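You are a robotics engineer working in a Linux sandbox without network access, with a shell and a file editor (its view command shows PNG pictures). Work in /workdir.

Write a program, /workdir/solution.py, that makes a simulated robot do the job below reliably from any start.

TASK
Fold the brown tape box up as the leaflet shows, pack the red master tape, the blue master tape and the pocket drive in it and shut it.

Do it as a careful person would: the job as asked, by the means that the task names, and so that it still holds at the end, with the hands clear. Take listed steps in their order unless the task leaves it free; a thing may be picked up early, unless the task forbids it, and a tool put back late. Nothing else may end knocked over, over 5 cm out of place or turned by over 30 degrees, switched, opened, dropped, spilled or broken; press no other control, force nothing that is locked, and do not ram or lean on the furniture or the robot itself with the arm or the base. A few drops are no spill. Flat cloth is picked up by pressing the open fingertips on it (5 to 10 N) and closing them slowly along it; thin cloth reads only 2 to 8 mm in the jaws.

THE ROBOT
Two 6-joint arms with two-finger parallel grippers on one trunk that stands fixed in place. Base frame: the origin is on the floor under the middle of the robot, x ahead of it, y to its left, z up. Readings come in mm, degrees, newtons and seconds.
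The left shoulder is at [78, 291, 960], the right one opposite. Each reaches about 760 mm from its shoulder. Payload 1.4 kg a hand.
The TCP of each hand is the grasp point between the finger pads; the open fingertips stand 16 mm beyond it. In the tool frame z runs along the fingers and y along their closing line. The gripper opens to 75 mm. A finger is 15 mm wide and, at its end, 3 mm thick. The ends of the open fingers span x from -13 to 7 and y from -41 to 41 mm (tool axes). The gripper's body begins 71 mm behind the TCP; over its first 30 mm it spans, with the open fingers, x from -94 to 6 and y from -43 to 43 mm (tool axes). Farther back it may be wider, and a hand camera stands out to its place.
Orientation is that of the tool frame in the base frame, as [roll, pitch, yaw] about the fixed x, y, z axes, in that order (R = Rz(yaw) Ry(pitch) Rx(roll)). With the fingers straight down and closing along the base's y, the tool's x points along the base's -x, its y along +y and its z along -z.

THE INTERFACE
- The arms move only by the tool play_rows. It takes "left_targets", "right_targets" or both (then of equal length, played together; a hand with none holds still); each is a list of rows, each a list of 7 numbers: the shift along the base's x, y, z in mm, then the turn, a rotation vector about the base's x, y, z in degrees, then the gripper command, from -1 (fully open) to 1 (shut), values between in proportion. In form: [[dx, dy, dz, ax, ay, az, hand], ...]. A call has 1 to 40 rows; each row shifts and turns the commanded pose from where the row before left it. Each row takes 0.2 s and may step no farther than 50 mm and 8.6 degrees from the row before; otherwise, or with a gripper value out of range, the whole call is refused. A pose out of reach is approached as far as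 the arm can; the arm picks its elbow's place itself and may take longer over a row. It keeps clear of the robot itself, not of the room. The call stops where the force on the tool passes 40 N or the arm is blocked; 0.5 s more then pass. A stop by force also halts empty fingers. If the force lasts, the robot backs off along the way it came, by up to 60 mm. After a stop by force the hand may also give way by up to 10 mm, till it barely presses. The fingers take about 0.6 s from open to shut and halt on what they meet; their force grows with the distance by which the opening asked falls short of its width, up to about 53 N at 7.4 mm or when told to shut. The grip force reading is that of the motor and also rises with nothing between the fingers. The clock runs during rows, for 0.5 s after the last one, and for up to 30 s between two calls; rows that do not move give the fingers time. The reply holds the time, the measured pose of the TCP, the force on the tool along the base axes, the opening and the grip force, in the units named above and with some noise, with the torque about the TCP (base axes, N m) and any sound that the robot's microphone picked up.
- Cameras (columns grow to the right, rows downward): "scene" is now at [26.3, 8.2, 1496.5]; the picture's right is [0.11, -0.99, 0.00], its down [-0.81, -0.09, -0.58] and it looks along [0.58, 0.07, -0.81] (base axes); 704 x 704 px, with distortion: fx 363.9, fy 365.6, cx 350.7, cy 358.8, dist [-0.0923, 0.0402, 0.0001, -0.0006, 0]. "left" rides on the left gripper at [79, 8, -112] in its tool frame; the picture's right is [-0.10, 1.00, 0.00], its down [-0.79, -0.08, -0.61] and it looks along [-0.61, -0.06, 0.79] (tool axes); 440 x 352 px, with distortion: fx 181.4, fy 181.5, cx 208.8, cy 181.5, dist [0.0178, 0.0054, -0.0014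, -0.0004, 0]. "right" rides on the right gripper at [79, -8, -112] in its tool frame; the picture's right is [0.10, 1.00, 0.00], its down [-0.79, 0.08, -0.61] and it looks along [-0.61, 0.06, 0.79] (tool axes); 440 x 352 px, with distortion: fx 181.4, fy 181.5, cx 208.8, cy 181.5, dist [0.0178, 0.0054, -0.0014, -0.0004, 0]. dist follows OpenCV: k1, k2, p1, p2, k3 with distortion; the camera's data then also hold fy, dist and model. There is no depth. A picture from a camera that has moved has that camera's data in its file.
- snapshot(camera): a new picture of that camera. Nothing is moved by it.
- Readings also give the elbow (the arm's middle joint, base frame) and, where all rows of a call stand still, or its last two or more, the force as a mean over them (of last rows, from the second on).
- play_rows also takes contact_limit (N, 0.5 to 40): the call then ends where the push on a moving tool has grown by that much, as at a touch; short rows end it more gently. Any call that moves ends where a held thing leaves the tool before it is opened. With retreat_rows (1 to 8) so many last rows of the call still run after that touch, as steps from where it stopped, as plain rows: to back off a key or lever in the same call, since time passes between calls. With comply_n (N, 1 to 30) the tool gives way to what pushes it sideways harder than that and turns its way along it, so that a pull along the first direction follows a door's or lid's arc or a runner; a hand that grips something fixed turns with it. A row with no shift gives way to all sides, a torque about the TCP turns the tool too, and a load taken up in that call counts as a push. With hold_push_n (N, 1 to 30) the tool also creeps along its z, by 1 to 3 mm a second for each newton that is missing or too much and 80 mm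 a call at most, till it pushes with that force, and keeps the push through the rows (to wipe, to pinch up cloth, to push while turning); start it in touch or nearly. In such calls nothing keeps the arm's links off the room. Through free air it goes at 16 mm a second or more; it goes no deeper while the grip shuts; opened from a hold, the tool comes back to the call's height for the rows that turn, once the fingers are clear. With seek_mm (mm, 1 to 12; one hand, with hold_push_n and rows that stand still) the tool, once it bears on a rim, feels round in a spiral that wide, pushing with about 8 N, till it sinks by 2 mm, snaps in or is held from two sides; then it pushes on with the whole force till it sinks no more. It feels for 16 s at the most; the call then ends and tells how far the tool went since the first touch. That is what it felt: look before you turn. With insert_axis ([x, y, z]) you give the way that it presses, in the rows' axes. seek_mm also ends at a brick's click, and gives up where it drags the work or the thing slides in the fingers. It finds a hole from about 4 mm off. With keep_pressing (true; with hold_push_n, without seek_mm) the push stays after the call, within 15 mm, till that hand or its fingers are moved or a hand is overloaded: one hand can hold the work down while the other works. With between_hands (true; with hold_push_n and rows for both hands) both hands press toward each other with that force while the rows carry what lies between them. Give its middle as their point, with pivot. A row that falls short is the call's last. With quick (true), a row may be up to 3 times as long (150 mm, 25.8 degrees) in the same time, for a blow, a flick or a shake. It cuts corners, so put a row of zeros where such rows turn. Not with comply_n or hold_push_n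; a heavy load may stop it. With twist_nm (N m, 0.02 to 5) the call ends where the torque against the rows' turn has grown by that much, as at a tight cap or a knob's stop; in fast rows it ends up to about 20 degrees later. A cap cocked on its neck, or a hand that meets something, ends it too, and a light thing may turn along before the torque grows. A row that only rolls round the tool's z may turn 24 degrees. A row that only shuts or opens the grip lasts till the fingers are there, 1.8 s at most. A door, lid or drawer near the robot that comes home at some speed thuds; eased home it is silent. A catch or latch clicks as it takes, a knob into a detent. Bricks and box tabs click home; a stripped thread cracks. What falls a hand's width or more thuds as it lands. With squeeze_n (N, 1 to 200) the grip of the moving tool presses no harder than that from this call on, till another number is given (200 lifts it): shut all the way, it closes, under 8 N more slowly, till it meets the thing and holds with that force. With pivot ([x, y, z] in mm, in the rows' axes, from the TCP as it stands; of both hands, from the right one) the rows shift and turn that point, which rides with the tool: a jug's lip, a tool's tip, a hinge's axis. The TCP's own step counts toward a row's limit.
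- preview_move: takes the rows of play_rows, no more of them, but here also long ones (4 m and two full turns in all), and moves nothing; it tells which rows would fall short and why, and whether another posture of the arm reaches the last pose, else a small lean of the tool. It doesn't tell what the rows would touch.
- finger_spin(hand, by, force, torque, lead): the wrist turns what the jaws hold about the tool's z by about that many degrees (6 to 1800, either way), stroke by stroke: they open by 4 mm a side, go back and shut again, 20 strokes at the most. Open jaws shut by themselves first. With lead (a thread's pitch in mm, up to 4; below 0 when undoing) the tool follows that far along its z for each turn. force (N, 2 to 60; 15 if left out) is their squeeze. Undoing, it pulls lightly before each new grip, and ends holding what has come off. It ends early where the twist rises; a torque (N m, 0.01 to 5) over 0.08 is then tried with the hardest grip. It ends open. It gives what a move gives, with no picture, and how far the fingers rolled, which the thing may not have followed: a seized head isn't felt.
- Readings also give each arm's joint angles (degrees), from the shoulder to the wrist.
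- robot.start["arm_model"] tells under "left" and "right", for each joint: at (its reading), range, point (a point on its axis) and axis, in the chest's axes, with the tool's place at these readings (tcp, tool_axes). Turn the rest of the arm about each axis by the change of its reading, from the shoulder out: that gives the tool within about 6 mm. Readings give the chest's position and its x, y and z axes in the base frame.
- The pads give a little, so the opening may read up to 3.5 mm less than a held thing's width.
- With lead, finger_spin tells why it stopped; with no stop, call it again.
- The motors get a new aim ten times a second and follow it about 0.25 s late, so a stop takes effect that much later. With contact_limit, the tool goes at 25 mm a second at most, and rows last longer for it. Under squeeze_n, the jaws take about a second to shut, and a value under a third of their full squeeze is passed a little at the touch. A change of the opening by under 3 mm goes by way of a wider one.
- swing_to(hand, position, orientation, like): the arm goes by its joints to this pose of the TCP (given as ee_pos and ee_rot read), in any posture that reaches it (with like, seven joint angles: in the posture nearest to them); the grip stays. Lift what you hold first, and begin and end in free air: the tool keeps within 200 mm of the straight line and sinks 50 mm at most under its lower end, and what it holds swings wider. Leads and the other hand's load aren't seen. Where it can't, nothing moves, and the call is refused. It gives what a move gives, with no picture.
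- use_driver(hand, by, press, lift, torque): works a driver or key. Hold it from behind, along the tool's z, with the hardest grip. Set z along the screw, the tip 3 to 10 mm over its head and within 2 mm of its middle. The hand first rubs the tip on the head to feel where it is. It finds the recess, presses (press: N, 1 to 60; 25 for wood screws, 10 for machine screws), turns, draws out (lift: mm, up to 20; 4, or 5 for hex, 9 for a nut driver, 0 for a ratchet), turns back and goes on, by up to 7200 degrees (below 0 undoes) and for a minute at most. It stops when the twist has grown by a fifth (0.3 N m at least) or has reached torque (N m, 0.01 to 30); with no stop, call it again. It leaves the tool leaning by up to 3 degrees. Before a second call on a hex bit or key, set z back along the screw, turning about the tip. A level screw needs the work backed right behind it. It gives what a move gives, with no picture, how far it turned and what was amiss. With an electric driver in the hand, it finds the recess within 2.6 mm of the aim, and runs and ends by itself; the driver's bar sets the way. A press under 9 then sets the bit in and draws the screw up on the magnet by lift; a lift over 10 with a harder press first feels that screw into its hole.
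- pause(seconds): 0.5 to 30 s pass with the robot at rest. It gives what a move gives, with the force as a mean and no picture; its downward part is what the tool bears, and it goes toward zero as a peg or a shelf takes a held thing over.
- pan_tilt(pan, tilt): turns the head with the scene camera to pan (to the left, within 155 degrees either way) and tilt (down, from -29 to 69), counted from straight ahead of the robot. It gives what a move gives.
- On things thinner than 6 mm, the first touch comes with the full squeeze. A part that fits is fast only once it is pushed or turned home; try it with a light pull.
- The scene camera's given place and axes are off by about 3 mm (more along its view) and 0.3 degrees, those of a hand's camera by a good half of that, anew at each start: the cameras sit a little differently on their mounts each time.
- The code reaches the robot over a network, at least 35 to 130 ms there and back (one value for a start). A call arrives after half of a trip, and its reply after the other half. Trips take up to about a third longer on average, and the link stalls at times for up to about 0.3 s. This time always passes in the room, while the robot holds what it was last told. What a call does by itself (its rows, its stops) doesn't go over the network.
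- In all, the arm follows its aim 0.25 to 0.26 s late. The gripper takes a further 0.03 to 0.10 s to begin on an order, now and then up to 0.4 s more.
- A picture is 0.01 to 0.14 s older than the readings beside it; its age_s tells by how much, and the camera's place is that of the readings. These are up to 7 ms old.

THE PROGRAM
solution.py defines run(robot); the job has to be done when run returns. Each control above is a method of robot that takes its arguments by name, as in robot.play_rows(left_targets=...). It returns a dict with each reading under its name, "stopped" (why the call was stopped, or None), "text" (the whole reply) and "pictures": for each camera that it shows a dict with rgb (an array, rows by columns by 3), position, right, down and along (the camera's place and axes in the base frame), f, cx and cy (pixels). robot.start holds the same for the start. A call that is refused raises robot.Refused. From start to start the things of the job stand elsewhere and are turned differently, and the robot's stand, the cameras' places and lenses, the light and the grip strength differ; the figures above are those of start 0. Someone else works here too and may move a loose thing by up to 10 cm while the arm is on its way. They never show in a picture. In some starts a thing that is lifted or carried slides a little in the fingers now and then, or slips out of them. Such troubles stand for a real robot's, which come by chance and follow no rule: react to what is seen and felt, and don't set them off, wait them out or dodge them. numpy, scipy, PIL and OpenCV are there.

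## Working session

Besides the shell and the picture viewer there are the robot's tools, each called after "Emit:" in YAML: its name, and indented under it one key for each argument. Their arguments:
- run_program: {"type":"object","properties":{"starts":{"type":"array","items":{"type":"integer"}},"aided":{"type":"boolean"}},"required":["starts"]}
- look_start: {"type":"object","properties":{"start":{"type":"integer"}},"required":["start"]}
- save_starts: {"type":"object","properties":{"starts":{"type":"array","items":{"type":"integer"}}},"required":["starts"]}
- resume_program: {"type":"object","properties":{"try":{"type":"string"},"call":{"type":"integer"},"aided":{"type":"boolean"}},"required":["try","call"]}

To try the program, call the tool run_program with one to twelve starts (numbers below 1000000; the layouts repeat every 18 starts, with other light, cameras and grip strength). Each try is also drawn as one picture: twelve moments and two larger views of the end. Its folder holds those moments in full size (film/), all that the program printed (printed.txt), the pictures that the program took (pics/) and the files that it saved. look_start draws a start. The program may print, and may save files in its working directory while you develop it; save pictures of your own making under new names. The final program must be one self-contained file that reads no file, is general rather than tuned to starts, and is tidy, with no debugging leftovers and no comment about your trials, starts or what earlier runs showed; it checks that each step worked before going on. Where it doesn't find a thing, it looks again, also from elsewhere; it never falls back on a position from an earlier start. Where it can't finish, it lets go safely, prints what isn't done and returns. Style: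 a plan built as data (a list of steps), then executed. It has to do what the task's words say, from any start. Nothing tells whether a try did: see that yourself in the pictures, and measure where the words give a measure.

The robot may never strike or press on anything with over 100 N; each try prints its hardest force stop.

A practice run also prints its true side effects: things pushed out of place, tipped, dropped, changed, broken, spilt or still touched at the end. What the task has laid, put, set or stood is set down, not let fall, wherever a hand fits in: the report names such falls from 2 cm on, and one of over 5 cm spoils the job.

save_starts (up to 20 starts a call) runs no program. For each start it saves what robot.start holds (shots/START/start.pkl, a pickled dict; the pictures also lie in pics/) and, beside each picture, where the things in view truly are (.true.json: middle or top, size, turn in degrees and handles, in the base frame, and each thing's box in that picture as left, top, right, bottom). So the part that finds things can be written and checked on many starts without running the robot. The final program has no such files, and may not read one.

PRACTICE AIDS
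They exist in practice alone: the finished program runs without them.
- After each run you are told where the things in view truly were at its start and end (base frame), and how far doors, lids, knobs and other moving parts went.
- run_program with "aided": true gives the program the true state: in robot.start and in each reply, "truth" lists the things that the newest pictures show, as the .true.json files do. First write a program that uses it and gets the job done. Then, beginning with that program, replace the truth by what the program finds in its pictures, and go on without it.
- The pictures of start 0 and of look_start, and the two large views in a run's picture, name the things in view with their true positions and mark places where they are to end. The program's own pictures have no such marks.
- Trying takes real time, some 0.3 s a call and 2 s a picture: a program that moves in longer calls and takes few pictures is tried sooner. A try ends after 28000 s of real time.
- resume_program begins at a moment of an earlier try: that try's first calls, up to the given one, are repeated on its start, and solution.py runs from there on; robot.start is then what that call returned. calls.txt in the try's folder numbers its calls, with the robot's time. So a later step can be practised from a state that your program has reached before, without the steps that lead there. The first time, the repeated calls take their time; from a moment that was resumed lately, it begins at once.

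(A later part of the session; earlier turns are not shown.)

```bash
cd /workdir; ls; ls src dev; wc -l src/*; cp /tmp/solution_065.py solution.py; cat src/p7_items.py
```

```text
__pycache__
dev
pics
runs
shots
solution.py
src
start0
tab.py
dev:
ba.py
blk.py
calls.py
cam.py
clk.py
close.py
coll.py
common.py
core.py
d1.py
dry.py
e1.py
e10.py
e11.py
e12.py
e2.py
e3.py
e4.py
e5.py
e6.py
e7.py
e8.py
e9.py
ed.py
ends.py
exp_sweep.py
f1.py
f2.py
f3.py
f4.py
feat.py
fitk.py
flatfit.py
full.py
hv.py
its.py
its2.py
kin.py
lag.py
last.sh
lastp.py
left.py
lib.py
lib0.py
lib1.py
lifts.py
lockchk.py
mk.sh
model.py
mont.py
near.py
old_skills.py
png.py
regress.py
replay.py
rig0.py
roll.py
stic.py
strip.py
t.py
tidy.py
tr.sh
wings.py
wt.py

src:
p1_core.py
p2_rig.py
p3_box.py
p4_eyes.py
p5_job.py
p6_fold.py
p7_items.py
p8_lid.py
p9_plan.py
zz_dev.py
   200 src/p1_core.py
   281 src/p2_rig.py
    92 src/p3_box.py
   470 src/p4_eyes.py
   203 src/p5_job.py
   447 src/p6_fold.py
   265 src/p7_items.py
   127 src/p8_lid.py
    54 src/p9_plan.py
    99 src/zz_dev.py
  2238 total


# ---------------------------------------------------------------- the things to pack

PLACES = {"red tape": (39, -36, 90), "blue tape": (-39, -36, 90), "pocket drive": (-5, 47, 0)}
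JAWS = (28, 90)         # the room that the open fingers need
GRIP_HEIGHT = 6.0
SPARE_SPOTS = [vec(x, y) for x in range(300, 470, 20) for y in range(-230, -500, -20)]
DRAGS = [length * vec(cosd(way), sind(way)) for length in (35, 60, 90, 125) for way in range(0, 360, 15)]
PAD_SIDE = -200.0       # behind the mat and to the right of this y the desk bears a raised pad


def grasp_of(job, pose):
    """The grasp from above that the right hand can take of a thing at a pose, if any."""
    x, y, yaw = pose
    grasps = [Goal(vec(x, y, TABLE + GRIP_HEIGHT), rz(wrap(yaw, 180) + spin) @ DOWN, OPEN) for spin in (0, -180, 180)]
    return next((goal for goal in grasps if x > 265 and job.rig.reaches("right", goal, 8)), None)


def crowding(job, name, spot):
    """By how much a thing at a spot would come too near the blank, the other things, the desk's edge and the pad."""
    outside = vec(job.desk_edge + MAT_DEPTH - 8 - spot[0], spot[1] - PAD_SIDE)
    pad = np.linalg.norm(np.maximum(outside, 0)) + 2 * min(outside.max(), 0)
    lacks = [55 - gap_to_box(job, spot), 2 * (job.desk_edge + 65 - spot[0]), 55 - pad]
    lacks += [112 - np.linalg.norm(spot - pose[:2]) for other, pose in job.items.items() if other != name and other not in job.packed]
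    return np.maximum(lacks, 0).sum()


def spare_spot(job, name):
    """A free place on the desk, well within the right hand's reach."""
    return min(SPARE_SPOTS, key=lambda spot: crowding(job, name, spot) + max(0, 80 - gap_to_box(job, spot))
               + 0.08 * np.linalg.norm(spot - job.items[name][:2]))


def gap_to_box(job, spot):
    """How far a spot lies outside the flat blank."""
    x, y, _ = job.box.local(vec(*spot[:2], TABLE))
    return min(np.hypot(max(abs(x) - half, 0), max(front - y, y - 371, 0)) for half, front in ((143, -154), (93, -208)))


def in_the_way(job, name):
    x, y, _ = job.items[name]
    return gap_to_box(job, (x, y)) < 62 or not grasp_of(job, job.items[name]) or (y > -175 and abs(x - job.station("walls")[0]) < 215)


def sight(job, name, goal):
    """Hovers over a thing and looks; says whether it lies where it was taken to be. In doubt the head's camera decides."""
    hover, expected = goal.but(place=vec(*goal.place[:2], TABLE + 75)), job.items[name]
    job.rig.travel(right=hover)
    view = job.eyes.take("right")
    score, found = job.eyes.refine(view, name, expected, 32.0)
    check_item(job, view, name, score, found)  # DEV
    if score > (0.33 if alike(found, expected, 15) else 0.58):
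        job.items[name] = found
        return alike(found, expected, 20)
    job.find_items()
    job.rig.travel(right=hover)
    return alike(job.items[name], expected, 8)


def alike(pose, other, reach):
    return np.linalg.norm(pose[:2] - other[:2]) < reach and abs(wrap(pose[2] - other[2], 180)) < 1.6 * reach


def touching(job, spot, height=THICK, elbow=15):
    """The right hand's shut fingertips over a spot of the desk."""
    place = vec(*spot[:2], TABLE + height)
    return Goal(place, ry(12) @ DOWN, 0) if spot[0] < 300 else fingertips_on(job.rig, "right", place, elbow)


def drag_cost(job, name, shift):
    crowded = [crowding(job, name, job.items[name][:2] + share * shift) for share in np.linspace(0.2, 1, 5)]
    return max(crowded) + np.mean(crowded) + 0.1 * np.linalg.norm(shift)


def drag_item(job, name):
    """Presses a fingertip on a thing and drags it to where it can be grasped, or toward there."""
    pose = job.items[name]

    def short(shift):
        spot = pose[:2] + shift
        within = all(grasp_of(job, pose + np.append(shift + more * unit(shift), turned)) for more, turned in ((-14, -6), (-14, 6), (22, 0)))
        return 0 if within else max(5, np.linalg.norm(spot - shoulder("right")[:2]) - 485, 295 - spot[0])
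    useful = [shift for shift in DRAGS if short(shift) <= max(0, short(vec(0, 0)) - 45)] or DRAGS
    shift = min(useful, key=lambda shift: 2 * short(shift) + drag_cost(job, name, shift))
    slide_item(job, name, touching(job, pose[:2] - 11 * unit(shift)), shift, 15.0)


def hook_item(job, name):
    """Draws a thing in by its far edge with the slanting finger, since the outstretched arm presses too lightly to drag it.

    The stroke is so short that a finger that slips stays on top of the thing.
    """
    pose = job.items[name]
    inward = atan2d(*(shoulder("right") - pose)[1::-1])
    way = min((vec(cosd(inward + off), sind(inward + off)) for off in (0, -12, 12)), key=lambda way: round(drag_cost(job, name, 45 * way)))
    half = 0.5 / np.max(np.abs(way @ rz(pose[2])[:2, :2]) / ITEMS[name])
    starts = [touching(job, pose[:2] - back * way, THICK - 3, 4) for back in np.arange(half + 12, 0, -3)]
    start = next((goal for goal in starts if job.rig.reaches("right", goal, 4)), starts[-1])
    say('  hook half %.0f back %.0f lean %.0f' % (half, np.linalg.norm(start.place[:2] - pose[:2]), np.degrees(np.arccos(-start.axes[2, 2]))))  # DEV
    slide_item(job, name, start, way * (np.linalg.norm(start.place[:2] - pose[:2]) + half - 18), 7.0)


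def slide_item(job, name, start, shift, push):
    job.rig.go("right", start.but(place=start.place + 35 * Z, rows=3))
    say('  drag', name, job.items[name].round(), shift.round())  # DEV
    slide(job.rig, "right", start, vec(*shift, 0), push, 0.45)
    job.items[name] = job.items[name] + vec(*shift, 0)
    job.find_items()
    say('  dragged', name, job.items[name].round(), [(t['centre'], t['yaw'], t['tilt']) for t in REC.items if np.hypot(*(job.items[name][:2] - t['centre'][:2])) < 60])  # DEV


def draw_in(job, name):
    """Brings a thing that is too far or too near to be grasped some way into reach."""
    if sight(job, name, touching(job, job.items[name]).but(opening=OPEN)):
        far = np.linalg.norm(job.items[name][:2] - shoulder("right")[:2]) > 640
        (hook_item if far else drag_item)(job, name)


def has_room(outline, others, margin):
    """Whether an outline in the box keeps a margin from its walls, and clear of other outlines."""
    return bool(np.all(np.abs(outline - (0, 4)) + margin < (88, 92))) and all(overlap(outline, other) < 20 for other in others)


def is_inside(job, name):
    return is_locked(job) and np.abs(job.in_box(name)[:2]).max() < 85


def hemmed_in(job, name):
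    """Whether a thing lies in the box with no room for the fingers beside it."""
    packed = [corners(ITEMS[other], pose) for other, pose in job.packed.items()]
    return is_inside(job, name) and not has_room(corners(JAWS, job.in_box(name)), packed, 0)


def lies_well(job, name):
    """Whether a thing in the box leaves room for the lid's wings and flap, and for the things that are still to come."""
    later = [corners(ITEMS[other] + vec(0, 16), PLACES[other]) for other in ITEMS if other != name and other not in job.packed]
    return has_room(corners(ITEMS[name], job.in_box(name)), later, 5)


def pick_up(job, name):
    """Grasps a thing and lifts it a little; says whether that was done."""
    rig, grasp = job.rig, grasp_of(job, job.items[name])
    if grasp is None:
        draw_in(job, name)
        return False
    grasp = sight(job, name, grasp) and grasp_of(job, job.items[name])
    if not grasp or hemmed_in(job, name):
        return False
    rig.aim("right", grasp.but(place=grasp.place + 36 * Z), grasp.but(place=grasp.place + 20 * Z, pace=8.0))
    rig.go("right", grasp.but(pace=8.0), grasp.but(rows=1))
    shut = grasp.but(opening=0)
    rig.go("right", shut, shut.but(rows=4))
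    tell(job, 'right', 'grasp')  # DEV
    if abs(rig.width("right") - ITEMS[name][1] + 1) > 5:
        job.misled[name] += [job.items[name]] * (rig.width("right") < ITEMS[name][1])
        rig.go("right", grasp.but(rows=3), grasp.but(place=grasp.place + 40 * Z))
        job.find_items()
        return False
    rig.carrying = name
    rig.go("right", shut.but(place=grasp.place + 24 * Z, pace=10.0))
    return True


def carry(job, name, goal):
    """Carries the thing that is held low over the desk, in case it slips, but well clear of the box and the other things."""
    way = np.linspace(job.rig.where("right")[:2], goal.place[:2], 12)
    crosses = any(np.linalg.norm(way - pose[:2], axis=1).min() < 105 for other, pose in job.items.items() if other != name)
    job.rig.travel(74.0 if gap_to_box(job, way[0]) == 0 else 48.0 if crosses else 30.0, right=goal)


def set_down(job, name, goal):
    """Lowers the thing that is held until it rests, and lets go; if it hangs askew, a light grip lets it settle."""
    rig, loose = job.rig, goal.but(opening=ITEMS[name][1] + 7)
    short = lambda: rig.where("right")[2] - goal.place[2]
    if rig.width("right") < 30:
        raise Trouble("the %s slipped out of the hand" % name)
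    rig.go("right", goal.but(place=goal.place + 10 * Z, pace=14.0), goal.but(pace=6.0), goal.but(force=-1.0 * Z, rows=2))
    tell(job, 'right', 'put')  # DEV
    if 7 < short() < 32:
        rig.go("right", goal.but(force=-2.0 * Z, rows=8), squeeze=3)
        tell(job, 'right', 'settled')  # DEV
    if short() > 15:
        raise Trouble("the %s came down on something" % name)
    rig.carrying = None
    rig.go("right", loose.but(rows=3), loose.but(place=goal.place + 66 * Z, pace=14.0), squeeze=200)


def put_aside(job, name):
    goal = Goal(vec(*spare_spot(job, name), TABLE + GRIP_HEIGHT), DOWN, 0)
    carry(job, name, goal.but(place=goal.place + 24 * Z))
    set_down(job, name, goal)
    job.items[name] = vec(*goal.place[:2], 0)
    job.find_items()


def clear_desk(job):
    """Puts the things that lie on the blank, or where it will be worked on, aside."""
    job.find_items()
    for _ in range(16):
        if job.rig.carrying:
            put_aside(job, job.rig.carrying)
        names = [name for name in ITEMS if in_the_way(job, name)]
        if not names:
            return
        pick_up(job, min(names, key=lambda name: job.items[name][0]))
    raise Trouble("the things could not be put aside")


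def lies_at(job, name, pose):
    """Whether a thing shows at a pose, to the right hand's camera or else to the head's."""
    view = job.eyes.take("right")
    check_item(job, view, name, *job.eyes.refine(view, name, pose, 24.0))  # DEV
    return job.eyes.refine(view, name, pose, 24.0)[0] > 0.33 or job.eyes.refine(job.overview(), name, pose, 24.0)[0] > 0.25


def lay_in(job, name):
    """Sets the thing that is held down at its place in the box."""
    rig, (x, y, spin) = job.rig, PLACES[name]
    put = lambda y, height: Goal(job.box.at(x, y, height), job.box.axes @ rz(spin) @ DOWN, 0)
    if job.box.local(rig.where("right"))[1] < -150:
        carry(job, name, put(-190, 30))
    job.items[name] = job.on_desk(PLACES[name])
    job.approach("right", lambda: put(y, 74), height=74.0)
    rig.go("right", put(y, 74))
    dev_slip(job, name, put(y, CARD + GRIP_HEIGHT))  # DEV
    set_down(job, name, put(y, CARD + GRIP_HEIGHT))
    job.eyes.moved(spread=2.0)
    job.items[name] = job.on_desk(PLACES[name])
    if not lies_at(job, name, job.items[name]):
        raise Trouble("the %s is not to be seen in the box" % name)


def nudge(job, name):
    """Presses a fingertip on a thing in the box and drags it to its place."""
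    start = Goal(vec(*job.items[name][:2], TABLE + CARD + THICK), job.box.axes @ DOWN, 0)
    job.rig.travel(right=start.but(place=start.place + 56 * Z))
    job.eyes.moved()
    slide_item(job, name, start, (job.on_desk(PLACES[name]) - job.items[name])[:2], 12.0)


def pack(job, name):
    """Lays a thing in the box. One that slipped is grasped anew; if the fingers have no room for that, it is slid into place."""
    if job.rig.carrying:
        job.find_items()
        put_aside(job, name)
    slipped_in = is_inside(job, name)
    bring_box(job, job.station("packing"))
    job.find_items()
    for _ in range(8):
        if pick_up(job, name):
            lay_in(job, name)
            break
        if hemmed_in(job, name) and not slipped_in:
            job.misled[name].append(job.items[name])
            job.find_items()
        elif hemmed_in(job, name):
            say('  hemmed in', job.in_box(name), lies_well(job, name))  # DEV
            if lies_well(job, name):
                break
            nudge(job, name)
    else:
        raise Trouble("the %s could not be picked up" % name)
    job.packed[name] = job.in_box(name)
    say('  packed', name, [np.r_[(rz(-REC.truth['']['yaw']) @ (vec(*t['centre']) - REC.truth['']['centre'])), wrap(t['yaw'] - REC.truth['']['yaw'], 180)].round() for t in REC.items] if REC.truth else '')  # DEV
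```

```bash
cd /workdir; cat src/p6_fold.py
```

```text
# ---------------------------------------------------------------- folding panels up

PUSH, SEAT, LOW, STEEP = 20.0, 13.0, 20.0, 52.0
# For each panel: a place on its crease, its width, the hand's spin, and the hand's greatest leans in lifting it and in pressing it over.
PINCHES = {"far side": ((91.5, 10, 0), 51.5, -90, (53, 48)), "near side": ((-91.5, -10, 180), 51.5, -90, (53, 48)),
           "far wing": ((86.5, 255, 0), 43.5, -90, (53, 35)), "near wing": ((-86.5, 255, 180), 43.5, -90, (43, 35)),
           "flap": ((-20, 331, 90), 40.0, 0, (53, 35))}


def rest_angle(bend):
    """The angle to which a crease springs back."""
    return 0.63 * (bend - 14)


class Pinch:
    """Folds a panel with one hand: one fingertip presses the card inside the crease, the other takes the panel's edge."""

    def __init__(self, job, crease):
        self.job, self.rig, self.hand, self.crease = job, job.rig, "left", crease
        self.bias, self.slips, self.relief = 0.0, 0, 0.0
        self.spot, self.span, self.spin, self.leans = PINCHES[crease]

    def goal(self, inset, tilt, width, order, push=0.0, inward=0.0, outer=0.0, height=0.0, box=None, **timing):
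        """The inner fingertip stands inset from the crease; the hand leans inward by tilt."""
        box, push = box or self.job.box, min(push, max(SEAT, push - self.relief))
        frame, upright = box.child(*self.spot), box.axes @ rz(self.spin) @ DOWN
        out, along = frame.axes[:, 0], frame.axes[:, 1]
        tips = [fingertip(side * np.sign(upright[:, 1] @ out), width) for side in (-1, 1)]
        return Goal(frame.at(-inset, 0, height), turn(-tilt * along) @ upright, order, tips[0],
                    [(tips[0], -push * Z - inward * out), (tips[1], -outer * Z)], **timing)

    def lookout(self, angle):
        """From where the hand's camera tells best how steep the panel stands."""
        return self.goal(15 if angle < STEEP else 60, 0, OPEN, OPEN, height=72)

    def lean(self, box, steep=False):
        """How far the hand can lean in a stroke on a low or a steep panel with the box at a place; 0 if it cannot work there."""
        can = lambda inset, tilt, width, push: self.rig.exerts(self.hand, self.goal(inset, tilt, width, width, push, box=box))
        if not all(can(inset, -3, OPEN, push) for inset in (19, 50) for push in (0, PUSH)):
            return 0.0
        return next((tilt for tilt in np.arange(self.leans[steep], 26, -2.0)
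                     if (steep or can(21, tilt, 50, 12)) and can(50, tilt if steep else min(tilt, 35), 30, PUSH + 2)), 0.0)

    def station(self):
        """The pose of the box for this panel, far enough from the robot's body to leave some room for slipping."""
        poses = [self.job.station(self.crease) + shift * X for shift in range(0, 61, 4)]
        return next((pose for pose in poses if self.lean(on_table(pose - 14 * X))), poses[0])

    def well_placed(self, station):
        box = self.job.box
        on_desk = min(box.child(*self.spot).origin[0] - 4, box.at(0, 70)[0] - 30) > self.job.desk_edge
        turnable = max(self.job.eyes.angle(name) for name in ("far side", "near side")) > 70
        near = np.all(np.abs(self.job.eyes.pose - station) < (50, 75, 24 if turnable else 90))
        return on_desk and near and self.lean(box) >= max(27, self.lean(on_table(station)) - 6)

    def width_for(self, inset, bend, tilt):
        """The opening at which the outer finger holds the panel at an angle, by its edge or, farther on, by its face."""
        if bend <= 90 + tilt:
            return self.span * cosd(bend - tilt) + inset * cosd(tilt) + 1.5 * sind(bend - 2 * tilt)
        return (inset * sind(bend) + 1.5 * cosd(bend) + 1.5) / sind(bend - tilt)

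    def stroke(self, angle, final):
        """Bends a panel on from the angle at which it stands; gives the angles at which it may stand afterwards."""
        inset = min(22 + angle / 2, self.span + 2, OPEN - 6 - self.span * cosd(angle) - 6 * np.clip((angle - 15) / 30, 0, 1))
        inset = min(inset, 20.0) if angle < LOW else inset
        tilt = max(27.0, self.lean(self.job.box, bool(angle >= STEEP)) - self.relief)
        self.seat(inset, 4.0 * (angle < 8))
        outcomes = (self.pry if angle < LOW else self.lift if angle < STEEP else self.press_over)(angle, inset, tilt, final)
        self.leave(inset if angle >= LOW else 8.0)
        return outcomes

    def seat(self, inset, outer):
        """Stands the inner fingertip on the card; where it lands amiss, it is raised and aimed anew."""
        rig, hand, crease = self.rig, self.hand, self.job.box.child(*self.spot)
        at = lambda height, push=0.0, **more: self.goal(inset + self.bias, -3, OPEN, OPEN, push, height=height, **more)
        rig.aim(hand, at(72), at(28, pace=16.0), at(14, pace=7.0), squeeze=200)
        for tries_left in (2, 1, 0):
            rig.go(hand, at(0, pace=5.0), at(0, SEAT, outer=outer, rows=3))
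            miss = crease.local(rig.where(hand, at(0).point))[0] + inset
            self.seated = (round(miss), round(self.bias), 2 - tries_left)  # DEV
            if abs(miss) < 3.5 or not tries_left:
                return
            rig.go(hand, at(0, rows=2), at(16, pace=8.0))
            self.bias = np.clip(self.bias + 0.8 * miss, -9, 9)
            rig.go(hand, at(14, rows=2))

    def pry(self, angle, inset, tilt, _):
        """Pinches a flat panel's edge and raises it by leaning the hand; after each slip the fingertips bear on harder."""
        rig, hand, reach, order = self.rig, self.hand, self.span * cosd(angle) - 2, 24.0
        push, inward = PUSH + min(6, 1.5 * self.slips), min(6.5, 3.5 + self.slips)
        shut = self.goal(inset, -3, inset + reach, order, push - 3, inward - 2, 3.0 * (angle < 8))
        rig.goal[hand] = rig.goal[hand].but(opening=order)
        rig.go(hand, shut.but(rows=3), shut.but(rows=1), squeeze=10)
        slack = np.clip(rig.width(hand) - reach, 0, 26)
        inset = -self.job.box.child(*self.spot).local(rig.where(hand, self.goal(0, 0, rig.width(hand), order).point))[0]
        trace = ['%.0f/%.0f' % (slack, inset)]  # DEV

        def leaning(lean):
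            late = np.interp(lean, (24, 45), (0, 1))
            return self.goal(inset - 0.6 * late * slack, lean, reach + (1 - late) * slack, order,
                             push + late * (12 - push), inward * (1 - 0.7 * late), pace=6.8)
        for leans, squeeze in (((-3, 7, 16), 12), ((24, (24 + tilt) / 2, tilt, tilt, tilt), 14)):
            rig.go(hand, *map(leaning, leans), squeeze=squeeze)
            trace.append('w%.0f F%s a%.0f' % (rig.width(hand), rig.force(hand).round().astype(int), REC.truth.get(self.crease, {}).get('now', 0)))  # DEV
            held = rig.width(hand) > order + 6
            if not held:
                break
        if held:
            rig.go(hand, leaning(tilt).but(rows=10))
        self.slips += not held
        say('  pry from %.0f tilt %.0f:' % (angle, tilt), *trace, self.seated, REC.angles())  # DEV
        rig.goal[hand] = self.goal(inset - 0.6 * slack, leans[-1], rig.width(hand), rig.width(hand), 10)
        return rest_angle(tilt + angle + 6) + vec(0, -8, 8) if held else vec(angle + 4, angle + 14)

    def lift(self, angle, inset, tilt, final):
        """Squeezes a slanting panel's edge lightly and raises it by leaning the hand; the jaws follow it as it comes up."""
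        rig, hand, way = self.rig, self.hand, []
        order = max(6.0, self.width_for(inset, min(final, 148), tilt))
        shut = self.goal(inset, -3, inset + self.span * cosd(angle), order, SEAT, 1)
        rig.goal[hand] = rig.goal[hand].but(opening=order)
        rig.go(hand, shut.but(rows=3), shut.but(rows=1), squeeze=11)
        w0 = rig.width(hand)  # DEV
        for lean in np.linspace(-3, tilt, 2 + int(tilt / 8)):
            bend = lean + np.degrees(np.arcsin(min(0.96, sind(angle) + inset / self.span * sind(lean))))
            way.append(self.goal(inset, lean, self.width_for(inset, bend, lean), order, np.interp(lean, (10, 40), (18, 12)), 1, pace=6.8))
        rig.go(hand, way[0].but(rows=2), *way[1:], way[-1].but(rows=3), squeeze=11)
        rig.go(hand, way[-1].but(rows=10))
        rig.goal[hand] = self.goal(inset, tilt, rig.width(hand), rig.width(hand), 10)
        say('  lift from %.0f tilt %.0f: w %.0f>%.0f' % (angle, tilt, w0, rig.width(hand)), self.seated, REC.angles())  # DEV
        if rig.width(hand) > order + 6:
            bend = tilt + max(10, np.degrees(np.arccos(min(1, (rig.width(hand) + 4) / self.span))))
            return 0.6 * (bend - 13) + vec(0, -8, 8)
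        return vec(angle + 4, angle + 14, 72)

    def press_over(self, angle, inset, tilt, final):
        """Pushes a steep panel over to final degrees with the outer finger."""
        rig, hand, way = self.rig, self.hand, []
        for bend in np.r_[np.linspace(angle + 10, 75 + tilt, 5), np.linspace(min(final, 90 + tilt), final, 4)]:
            lean = np.clip(bend - 65, 0, tilt)
            width = min(OPEN, self.width_for(inset, bend, lean))
            way.append(self.goal(inset, lean, width, width - 1, PUSH - 1, 4.5, pace=7.0))
        rig.go(hand, *way, squeeze=16)
        rig.go(hand, way[-1].but(rows=20))
        say('  over from %.0f tilt %.0f w %.0f/%.0f' % (angle, tilt, rig.width(hand), way[-1].opening), self.seated, rig.force(hand).round(), REC.angles())  # DEV
        rest = max(angle, rest_angle(final - 5))
        return np.linspace(rest, angle, 1 + int(np.ceil((rest - angle) / 10)))

    def leave(self, inset):
        """Opens the jaws as the hand comes upright, so that the panel springs back freely."""
        tilt = np.degrees(np.arccos(-self.rig.goal[self.hand].axes[2, 2]))
        self.rig.go(self.hand, self.goal(inset, tilt / 2, OPEN, OPEN, 6.0, rows=6, pace=11.0),
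                    self.goal(inset, 0, OPEN, OPEN, rows=2, pace=14.0), self.goal(inset, -3, OPEN, OPEN, height=9),
                    self.goal(inset, -3, OPEN, OPEN, height=72), squeeze=200)


def bend_ears_back(job, side):
    """A side that is pressed over brings its ears down on the blank, which bends them back a little."""
    for name in EARS:
        if PANELS[name][0] == side:
            job.eyes.folded(name, -6, 5.0)


def fold_panel(job, crease, target, final):
    """Bends a panel over, stroke by stroke and in the end to final degrees, until it stays at an angle when let go.

    After a stroke that was stopped, the next ones push and lean a little less.
    """
    pinch, eyes = Pinch(job, crease), job.eyes
    station, full_strokes = pinch.station(), 0
    for _ in range(24):
        bring_box(job, station, lambda: pinch.well_placed(station))
        if crease not in job.guesses[0]:
            job.guesses = [{crease: max(0.0, eyes.angle(crease))}]
        lookout = job.guesses[0][crease]
        job.approach(pinch.hand, lambda: pinch.lookout(lookout), from_above=True)
        angle = max(0.0, eyes.angle(crease))
        if angle >= target - 3 * max(0, full_strokes - 1):
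            return
        if pinch.lean(job.box):
            try:
                outcomes = pinch.stroke(angle, final + 3 * min(2, full_strokes))
                full_strokes += angle >= STEEP
                if angle >= STEEP:
                    bend_ears_back(job, crease)
            except Stopped as error:
                say('  stopped', str(error)[20:70], REC.angles())  # DEV
                outcomes, pinch.relief = np.arange(angle, 92, 10.0), min(6.0, pinch.relief + 2)
            job.expect(*[{crease: outcome} for outcome in outcomes])
    raise Trouble("the %s does not stay up" % crease)


# For each ear: the signs of its x and y, how far it is turned, and the least angle at which it has to stay.
EARS = {"far back ear": (1, 1, 173, 85), "near back ear": (-1, 1, 165, 85), "far front ear": (1, -1, 152, 76), "near front ear": (-1, -1, 152, 76)}


def fold_ears(job):
    """Turns the ears in, one hand holding the blank down, and once more those that spring back too far."""
    for more, leeway in ((0, 0), (6, 0), (6, 8), (0, 8)):
        names = [name for name, (*_, least) in EARS.items() if job.eyes.angle(name) < least - leeway]
        say('  ears', {SHORT[name]: round(job.eyes.angle(name)) for name in EARS}, REC.angles())  # DEV
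        if not names:
            return
        bring_box(job, job.station("walls"))
        hold_down(job, "right", -190, 17, 42)
        for name in names:
            side, end, target, _ = EARS[name]
            fold_ear(job, name, side, end, target + more)
        lift_off(job.rig, "right", 50)
        job.overview()
    raise Trouble("the ears do not stay in")


def fold_ear(job, crease, side, end, target):
    """Grips an ear and turns it round its crease; side and end are the signs of its x and y."""
    rig, hand = job.rig, "left"
    sense, arm = side * end, 46.0 if side > 0 or end > 0 else 34.0

    def goal(angle, opening, height=28.0):
        place = vec(side * 92, end * 93.5, height) + rz(sense * angle) @ Y * end * arm
        return Goal(job.box.at(*place), job.box.axes @ rz(sense * (angle - 90)) @ DOWN, opening, pace=16.0)
    start, rest = job.eyes.angle(crease) - 4, min(91, rest_angle(target))
    first = next((angle for angle in np.arange(start, 95, 3.0) if rig.reaches(hand, goal(angle, 0))), None)
    if first is None:
        raise Trouble("the %s is out of reach" % crease)
    wide = min(OPEN, 44 + 1.6 * (first - start))
    job.approach(hand, lambda: goal(first, wide, 72))
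    job.expect(*[{crease: angle} for angle in np.arange(rest, min(start, 0) - 26, -12.0)])
    rig.go(hand, goal(first, wide, 72), goal(first, wide))
    for way in ([goal(first, 0).but(rows=3), goal(first, 0).but(rows=2)],
                [*[goal(angle, 0) for angle in np.linspace(first, target, 15)], goal(target, 0).but(rows=14)]):
        rig.go(hand, *way)
        say('  ear %.0f %.0f' % (start, first), rig.width(hand), REC.angles())  # DEV
        if rig.width(hand) < 0.8:
            raise Trouble("the %s is not in the jaws" % crease)
    rig.go(hand, *[goal(angle, 0) for angle in np.linspace(target, rest + 4, 5)[1:]], goal(rest, 26).but(rows=2), goal(rest, 26, 72).but(pace=25.0))
    job.guesses = [{}]
    job.eyes.folded(crease, rest, 5.0)


# ---------------------------------------------------------------- the front wall

FLEX = 0.3      # mm that a fingertip gives way for each newton, unseen by the readings


def follow(job, hand, goals, gain=0.15, most=8.0, sideways=1.0, near=7.0):
    """Goes through goals one call at a time and adds force where the hand lags behind."""
    rig, extra = job.rig, np.zeros(3)
    for goal in goals:
        for _ in range(3):
            rig.go(hand, goal.but(force=goal.force + extra))
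            lag = (goal.place + FLEX * (goal.force + extra) - rig.where(hand, goal.point)) * vec(sideways, sideways, 1)
            tell(job, hand, 'f%s' % (job.box.axes.T @ extra)[1:].round())  # DEV
            if rig.width(hand) > goal.opening + 10:
                raise Trouble("card is jammed in the jaws")
            extra = np.clip(extra + gain * lag, -most, most)
            if np.linalg.norm(lag) < near:
                break


WALL_TOP = vec(-10, -97, 52.5)
FRONT_LOCKED = {"front wall": 90, "wall top": 82, "inner wall": 98, "near front ear": 90, "far front ear": 90}
FRONT_SPRUNG = [{"front wall": wall, "wall top": top, "inner wall": inner}
                for wall, top, inner in ((51, 45, 50), (51, 34, 72), (51, 45, 10), (51, 5, 5), (68, 22, 3), (30, 5, 5), (28, 10, 72))]


def is_locked(job):
    return all(job.eyes.angle(crease) > FRONT_LOCKED[crease] - 16 for crease in ("front wall", "wall top", "inner wall"))


def fold_front(job):
    """Stands the front wall up and rolls the inner wall down over the ears until its tabs lock."""
    rig, eyes = job.rig, job.eyes
    if not is_locked(job):
        bring_box(job, job.station("walls"))
        wall, bent = eyes.angle("front wall"), eyes.angle("wall top") + eyes.angle("inner wall")
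        if wall < 15:
            raise_front(job)
        hold_square(job)
        if bent > 78:
            catch_front(job, wall)
        else:
            bent = max(0.0, bent) * (wall >= 15)
            stand_front(job, wall, bent)
        if bent > 78 or bend_over(job, bent):
            lock_front(job)
        leave_front(rig)
        rig.park("right")
        rig.go("left", rig.goal["left"].eased())
        rig.go("left", rig.goal["left"].but(opening=OPEN, rows=2), squeeze=200)
        lift_off(rig, "left", 70)
        job.overview()
    if is_locked(job):
        press_front(job)
        job.expect(FRONT_LOCKED, *FRONT_SPRUNG)
        job.overview()
    if not is_locked(job):
        raise Trouble("the inner wall did not lock")
    for crease in ("wall top", "inner wall"):
        eyes.pin(crease, FRONT_LOCKED[crease])


def hold_square(job):
    """One left fingertip holds the base down while the other finger holds the near side upright, as a stop for the front wall.

    That side must not lean in, or the wall's top lands on its corner.
    """
    def goal(height, width, push=0.0, tilt=0.0, **timing):
        axes = job.box.axes @ ry(-tilt) @ rx(-18) @ rz(-90) @ DOWN
        inner = fingertip(np.sign(axes[:, 1] @ job.box.axes[:, 0]), width)
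        return Goal(job.box.at(-35, 45, height), axes, width, inner, [(inner, -push * Z)], **timing)
    job.approach("left", lambda: goal(72, OPEN), least=0.33)
    job.rig.go("left", goal(72, OPEN), goal(12, OPEN, pace=16.0), goal(1, OPEN, pace=6.0), goal(1, OPEN, 22, rows=4))
    job.rig.go("left", *[goal(1, 58, 22, tilt, rows=4).but(opening=46) for tilt in (0, 2)], squeeze=8)
    tell(job, 'left', 'square')  # DEV


def raise_front(job):
    """The left hand lifts the box by an ear so that the right one gets under the inner wall."""
    rig = job.rig
    grip = lambda height, opening, roll=0: Goal(job.box.at(-64, -95.5, height), job.box.axes @ ry(roll) @ DOWN, opening)
    under = lambda y, z: Goal(job.box.at(-10, y, z), job.box.axes @ rx(52) @ DOWN, 0, pace=16.0)
    job.approach("right", lambda: under(-222, 60))
    job.approach("left", lambda: grip(72, 36))
    rig.move(left=[grip(28, 36), grip(28, 0).but(rows=3), grip(58, 0, 9).but(pace=10.0)], right=[under(-222, 9)])
    tell(job, 'left', 'lifted')  # DEV
    rig.go("right", under(-188, 12).but(pace=9.0))
    tell(job, 'right', 'under')  # DEV
    rig.go("left", grip(44, 0, 5).but(pace=8.0), grip(44, 30, 5).but(rows=2), grip(84, 30))
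    job.eyes.folded("front wall", 4, 5.0)
    job.eyes.moved(spread=10.0)


def upright_from(angle):
    """The direction, in the box's frame, of a front wall that is raised by an angle."""
    return vec(0, -cosd(angle), sind(angle))


def pushing_front(job, wall, direction, lean, width, force, lever):
    """The inner fingertip on the inner wall, which points along direction, with the front wall at the angle wall."""
    point, normal = fingertip(1, width + 3), upright_from(min(direction, 125) + 90)
    top = vec(-10, -97, 1.5) + 51 * upright_from(wall) + 2.5 * upright_from(wall + min(90, 1.5 * (direction - wall)))
    return Goal(job.box.at(*(top + lever * upright_from(direction) - 3 * normal)), job.box.axes @ rx(lean) @ DOWN, width, point,
                [(point, force * job.box.axes @ normal)], pace=12.0)


def stand_front(job, wall, bent):
    """Raises the front wall by the inner wall; where that is bent from it already, it is pushed close to the crease."""
    closer, firmer = np.interp(bent, (20, 50), (0, 10)), np.interp(bent, (20, 50), (0, 1.5))
    stages = [pushing_front(job, angle, angle + bent, lean, width, 3 + firmer, lever - closer) for angle, lean, width, lever in
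              ((8, 52, 0, 34), (20, 52, 0, 32), (32, 48, 0, 30), (44, 42, 0, 28), (56, 35, 10, 26), (68, 35, 30, 25), (80, 35, 50, 24))
              if angle > wall - 14]
    if wall >= 15:
        outside = stages[0].eased().but(place=stages[0].place - 55 * job.box.axes[:, 1], pace=20.0)
        job.approach("right", lambda: outside.but(place=outside.place + 40 * Z), height=100.0)
        job.rig.go("right", outside)
    job.expect(FRONT_LOCKED, *FRONT_SPRUNG)
    job.rig.go("right", *stages)
    follow(job, "right", [pushing_front(job, 90, 90 + bent, 35, 62, 4 + firmer, 24 - closer)], 0.3, sideways=0.0, near=3.5)


def bend_over(job, bent):
    """Cranks the inner wall over the ears, pushing square to it wherever it has got to; says whether it lies level.

    The fingertip stays close to the wall's top, or else the inner crease gives way first and the tabs end too high.
    At the end it slides out toward the tabs. The first push, against the ears, tells where the wall truly stands.
    """
    rig, box = job.rig, job.box
    tip = lambda: box.local(rig.where("right", rig.goal["right"].point))
    rig.go("right", rig.goal["right"].but(force=rig.goal["right"].force + 2 * box.axes @ upright_from(180 + bent), rows=3))
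    rise = tip()[2] - WALL_TOP[2]
    felt = np.clip(tip()[1] - WALL_TOP[1] - (rise * sind(bent + 5) - 4) / cosd(bent + 5), -12, 12)
    error = 4 + (felt - 4) * cosd(bent) ** 2
    hinge, moment, outward, last = WALL_TOP + error * Y, 170.0, 0.0, 0.0
    job.eyes.state[POSE][:2] += 0.7 * error * box.axes[:2, 1]
    say('  hinge error %.0f' % error)  # DEV
    for _ in range(18):
        _, y, z = tip() - hinge
        radius, angle = np.hypot(y, z), atan2d(z, -y) % 360
        direction = angle + np.degrees(4 / radius)
        tell(job, 'right', 'd%.0f r%.0f m%.0f o%.0f' % (direction, radius, moment, outward))  # DEV
        if direction > 194 or (direction > 180 and radius > 29):
            return radius < 55
        wanted = np.interp(direction, (160, 180), (26, 35))
        moment, last = moment + 35 * (direction < min(last + 4, 180)), direction
        outward = np.clip(0.5 * outward + 0.3 * (wanted - radius), -2, 7)
        push = min(moment / radius, np.interp(direction, (170, 185), (12, 7)))
        width = np.interp(direction, (112, 172), (62, 43))
        point = fingertip(1, width + 3)
        place = hinge + (radius + np.clip(wanted - radius, -4, 8)) * upright_from(min(angle + 13, 183))
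        force = push * upright_from(direction + 95) + outward * upright_from(direction + 5)
        rig.go("right", Goal(box.at(*place), box.axes @ rx(np.interp(direction, (90, 180), (35, 13))) @ DOWN, width, point,
                             [(point, box.axes @ force)], pace=8.0, rows=2))
    return last > 174


def catch_front(job, wall):
    """Pushes a front wall that has sprung back upright again with the outer finger, the other one over the inner wall."""
    def pushing(angle, force, lift=0.0):
        outer, normal = fingertip(-1, 58), vec(0, sind(angle), cosd(angle))
        place = vec(-10, -97 - 39 * cosd(angle) - lift, 1.5 + 39 * sind(angle) + lift) - 2 * normal
        return Goal(job.box.at(*place), job.box.axes @ rx(np.interp(angle, (50, 90), (48, 22))) @ DOWN, 58, outer,
                    [(outer, force * job.box.axes @ normal)], pace=12.0)
    job.approach("right", lambda: pushing(wall, 0, 40), height=100.0)
    job.expect(FRONT_LOCKED, *FRONT_SPRUNG)
    job.rig.go("right", pushing(wall, 0, 40), pushing(wall - 8, 0))
    follow(job, "right", [pushing(angle, 6) for angle in np.linspace(wall, 90, 4)[1:]], sideways=0.5)


def lock_front(job):
    """Presses the inner wall down, then shuts the jaws on both walls and rocks them until the tabs drop into their slots."""
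    rig, box = job.rig, job.box
    if sabotage(1): return  # DEV

    def closing(width, height, push, lean):
        outer, inner = fingertip(-1, width), fingertip(1, width)
        return Goal(box.at(-10, -99, height), box.axes @ rx(lean) @ DOWN, width, outer, [(inner, -push * Z), (outer, 2 * box.axes @ Y)], pace=8.0)
    follow(job, "right", [closing(*stage) for stage in ((39, 38, 8, 9), (33, 24, 8, 5), (27, 14, 5, 2), (20, 10, 3, 0))], sideways=0.0)
    if sabotage(2): return  # DEV
    shut, clicks = closing(9, 10, 0, 0).but(opening=0), rig.clicks
    for _ in range(4):
        rig.go("right", shut.but(rows=3), shut.but(rows=5), squeeze=200)
        tell(job, 'right', 'shut')  # DEV
        if rig.clicks > clicks or rig.width("right") > 25:
            break
        for lean in (-6, -12, 6):
            rig.go("right", closing(9, 10, 0, lean).but(opening=0, force=-8 * Z, rows=4), squeeze=24)
    rig.go("right", shut.but(rows=3), squeeze=10)


def leave_front(rig):
    loose = rig.goal["right"].eased().about(TIP)
    loose = loose.but(opening=max(26, min(OPEN, rig.width("right") + 14)))
    rig.go("right", loose, loose.but(place=vec(*loose.place[:2], TABLE + 118), pace=25.0, rows=1), squeeze=200)
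    tell(JOB, 'right', 'off')  # DEV


def press_front(job):
    """Presses the inner wall home with the flank of the shut fingers."""
    goal = lambda height: Goal(job.box.at(-10, -81, height), job.box.axes @ rx(48) @ DOWN, 0)
    job.approach("right", lambda: goal(80))
    pressing = goal(48).but(force=job.box.axes @ vec(0, -4, -24), rows=5)
    job.rig.go("right", goal(80), goal(58).but(pace=10.0), goal(48).but(pace=5.0), pressing, pressing.but(rows=12))
    tell(job, 'right', 'top')  # DEV
    lift_off(job.rig, "right", 35)
    job.eyes.moved()
```

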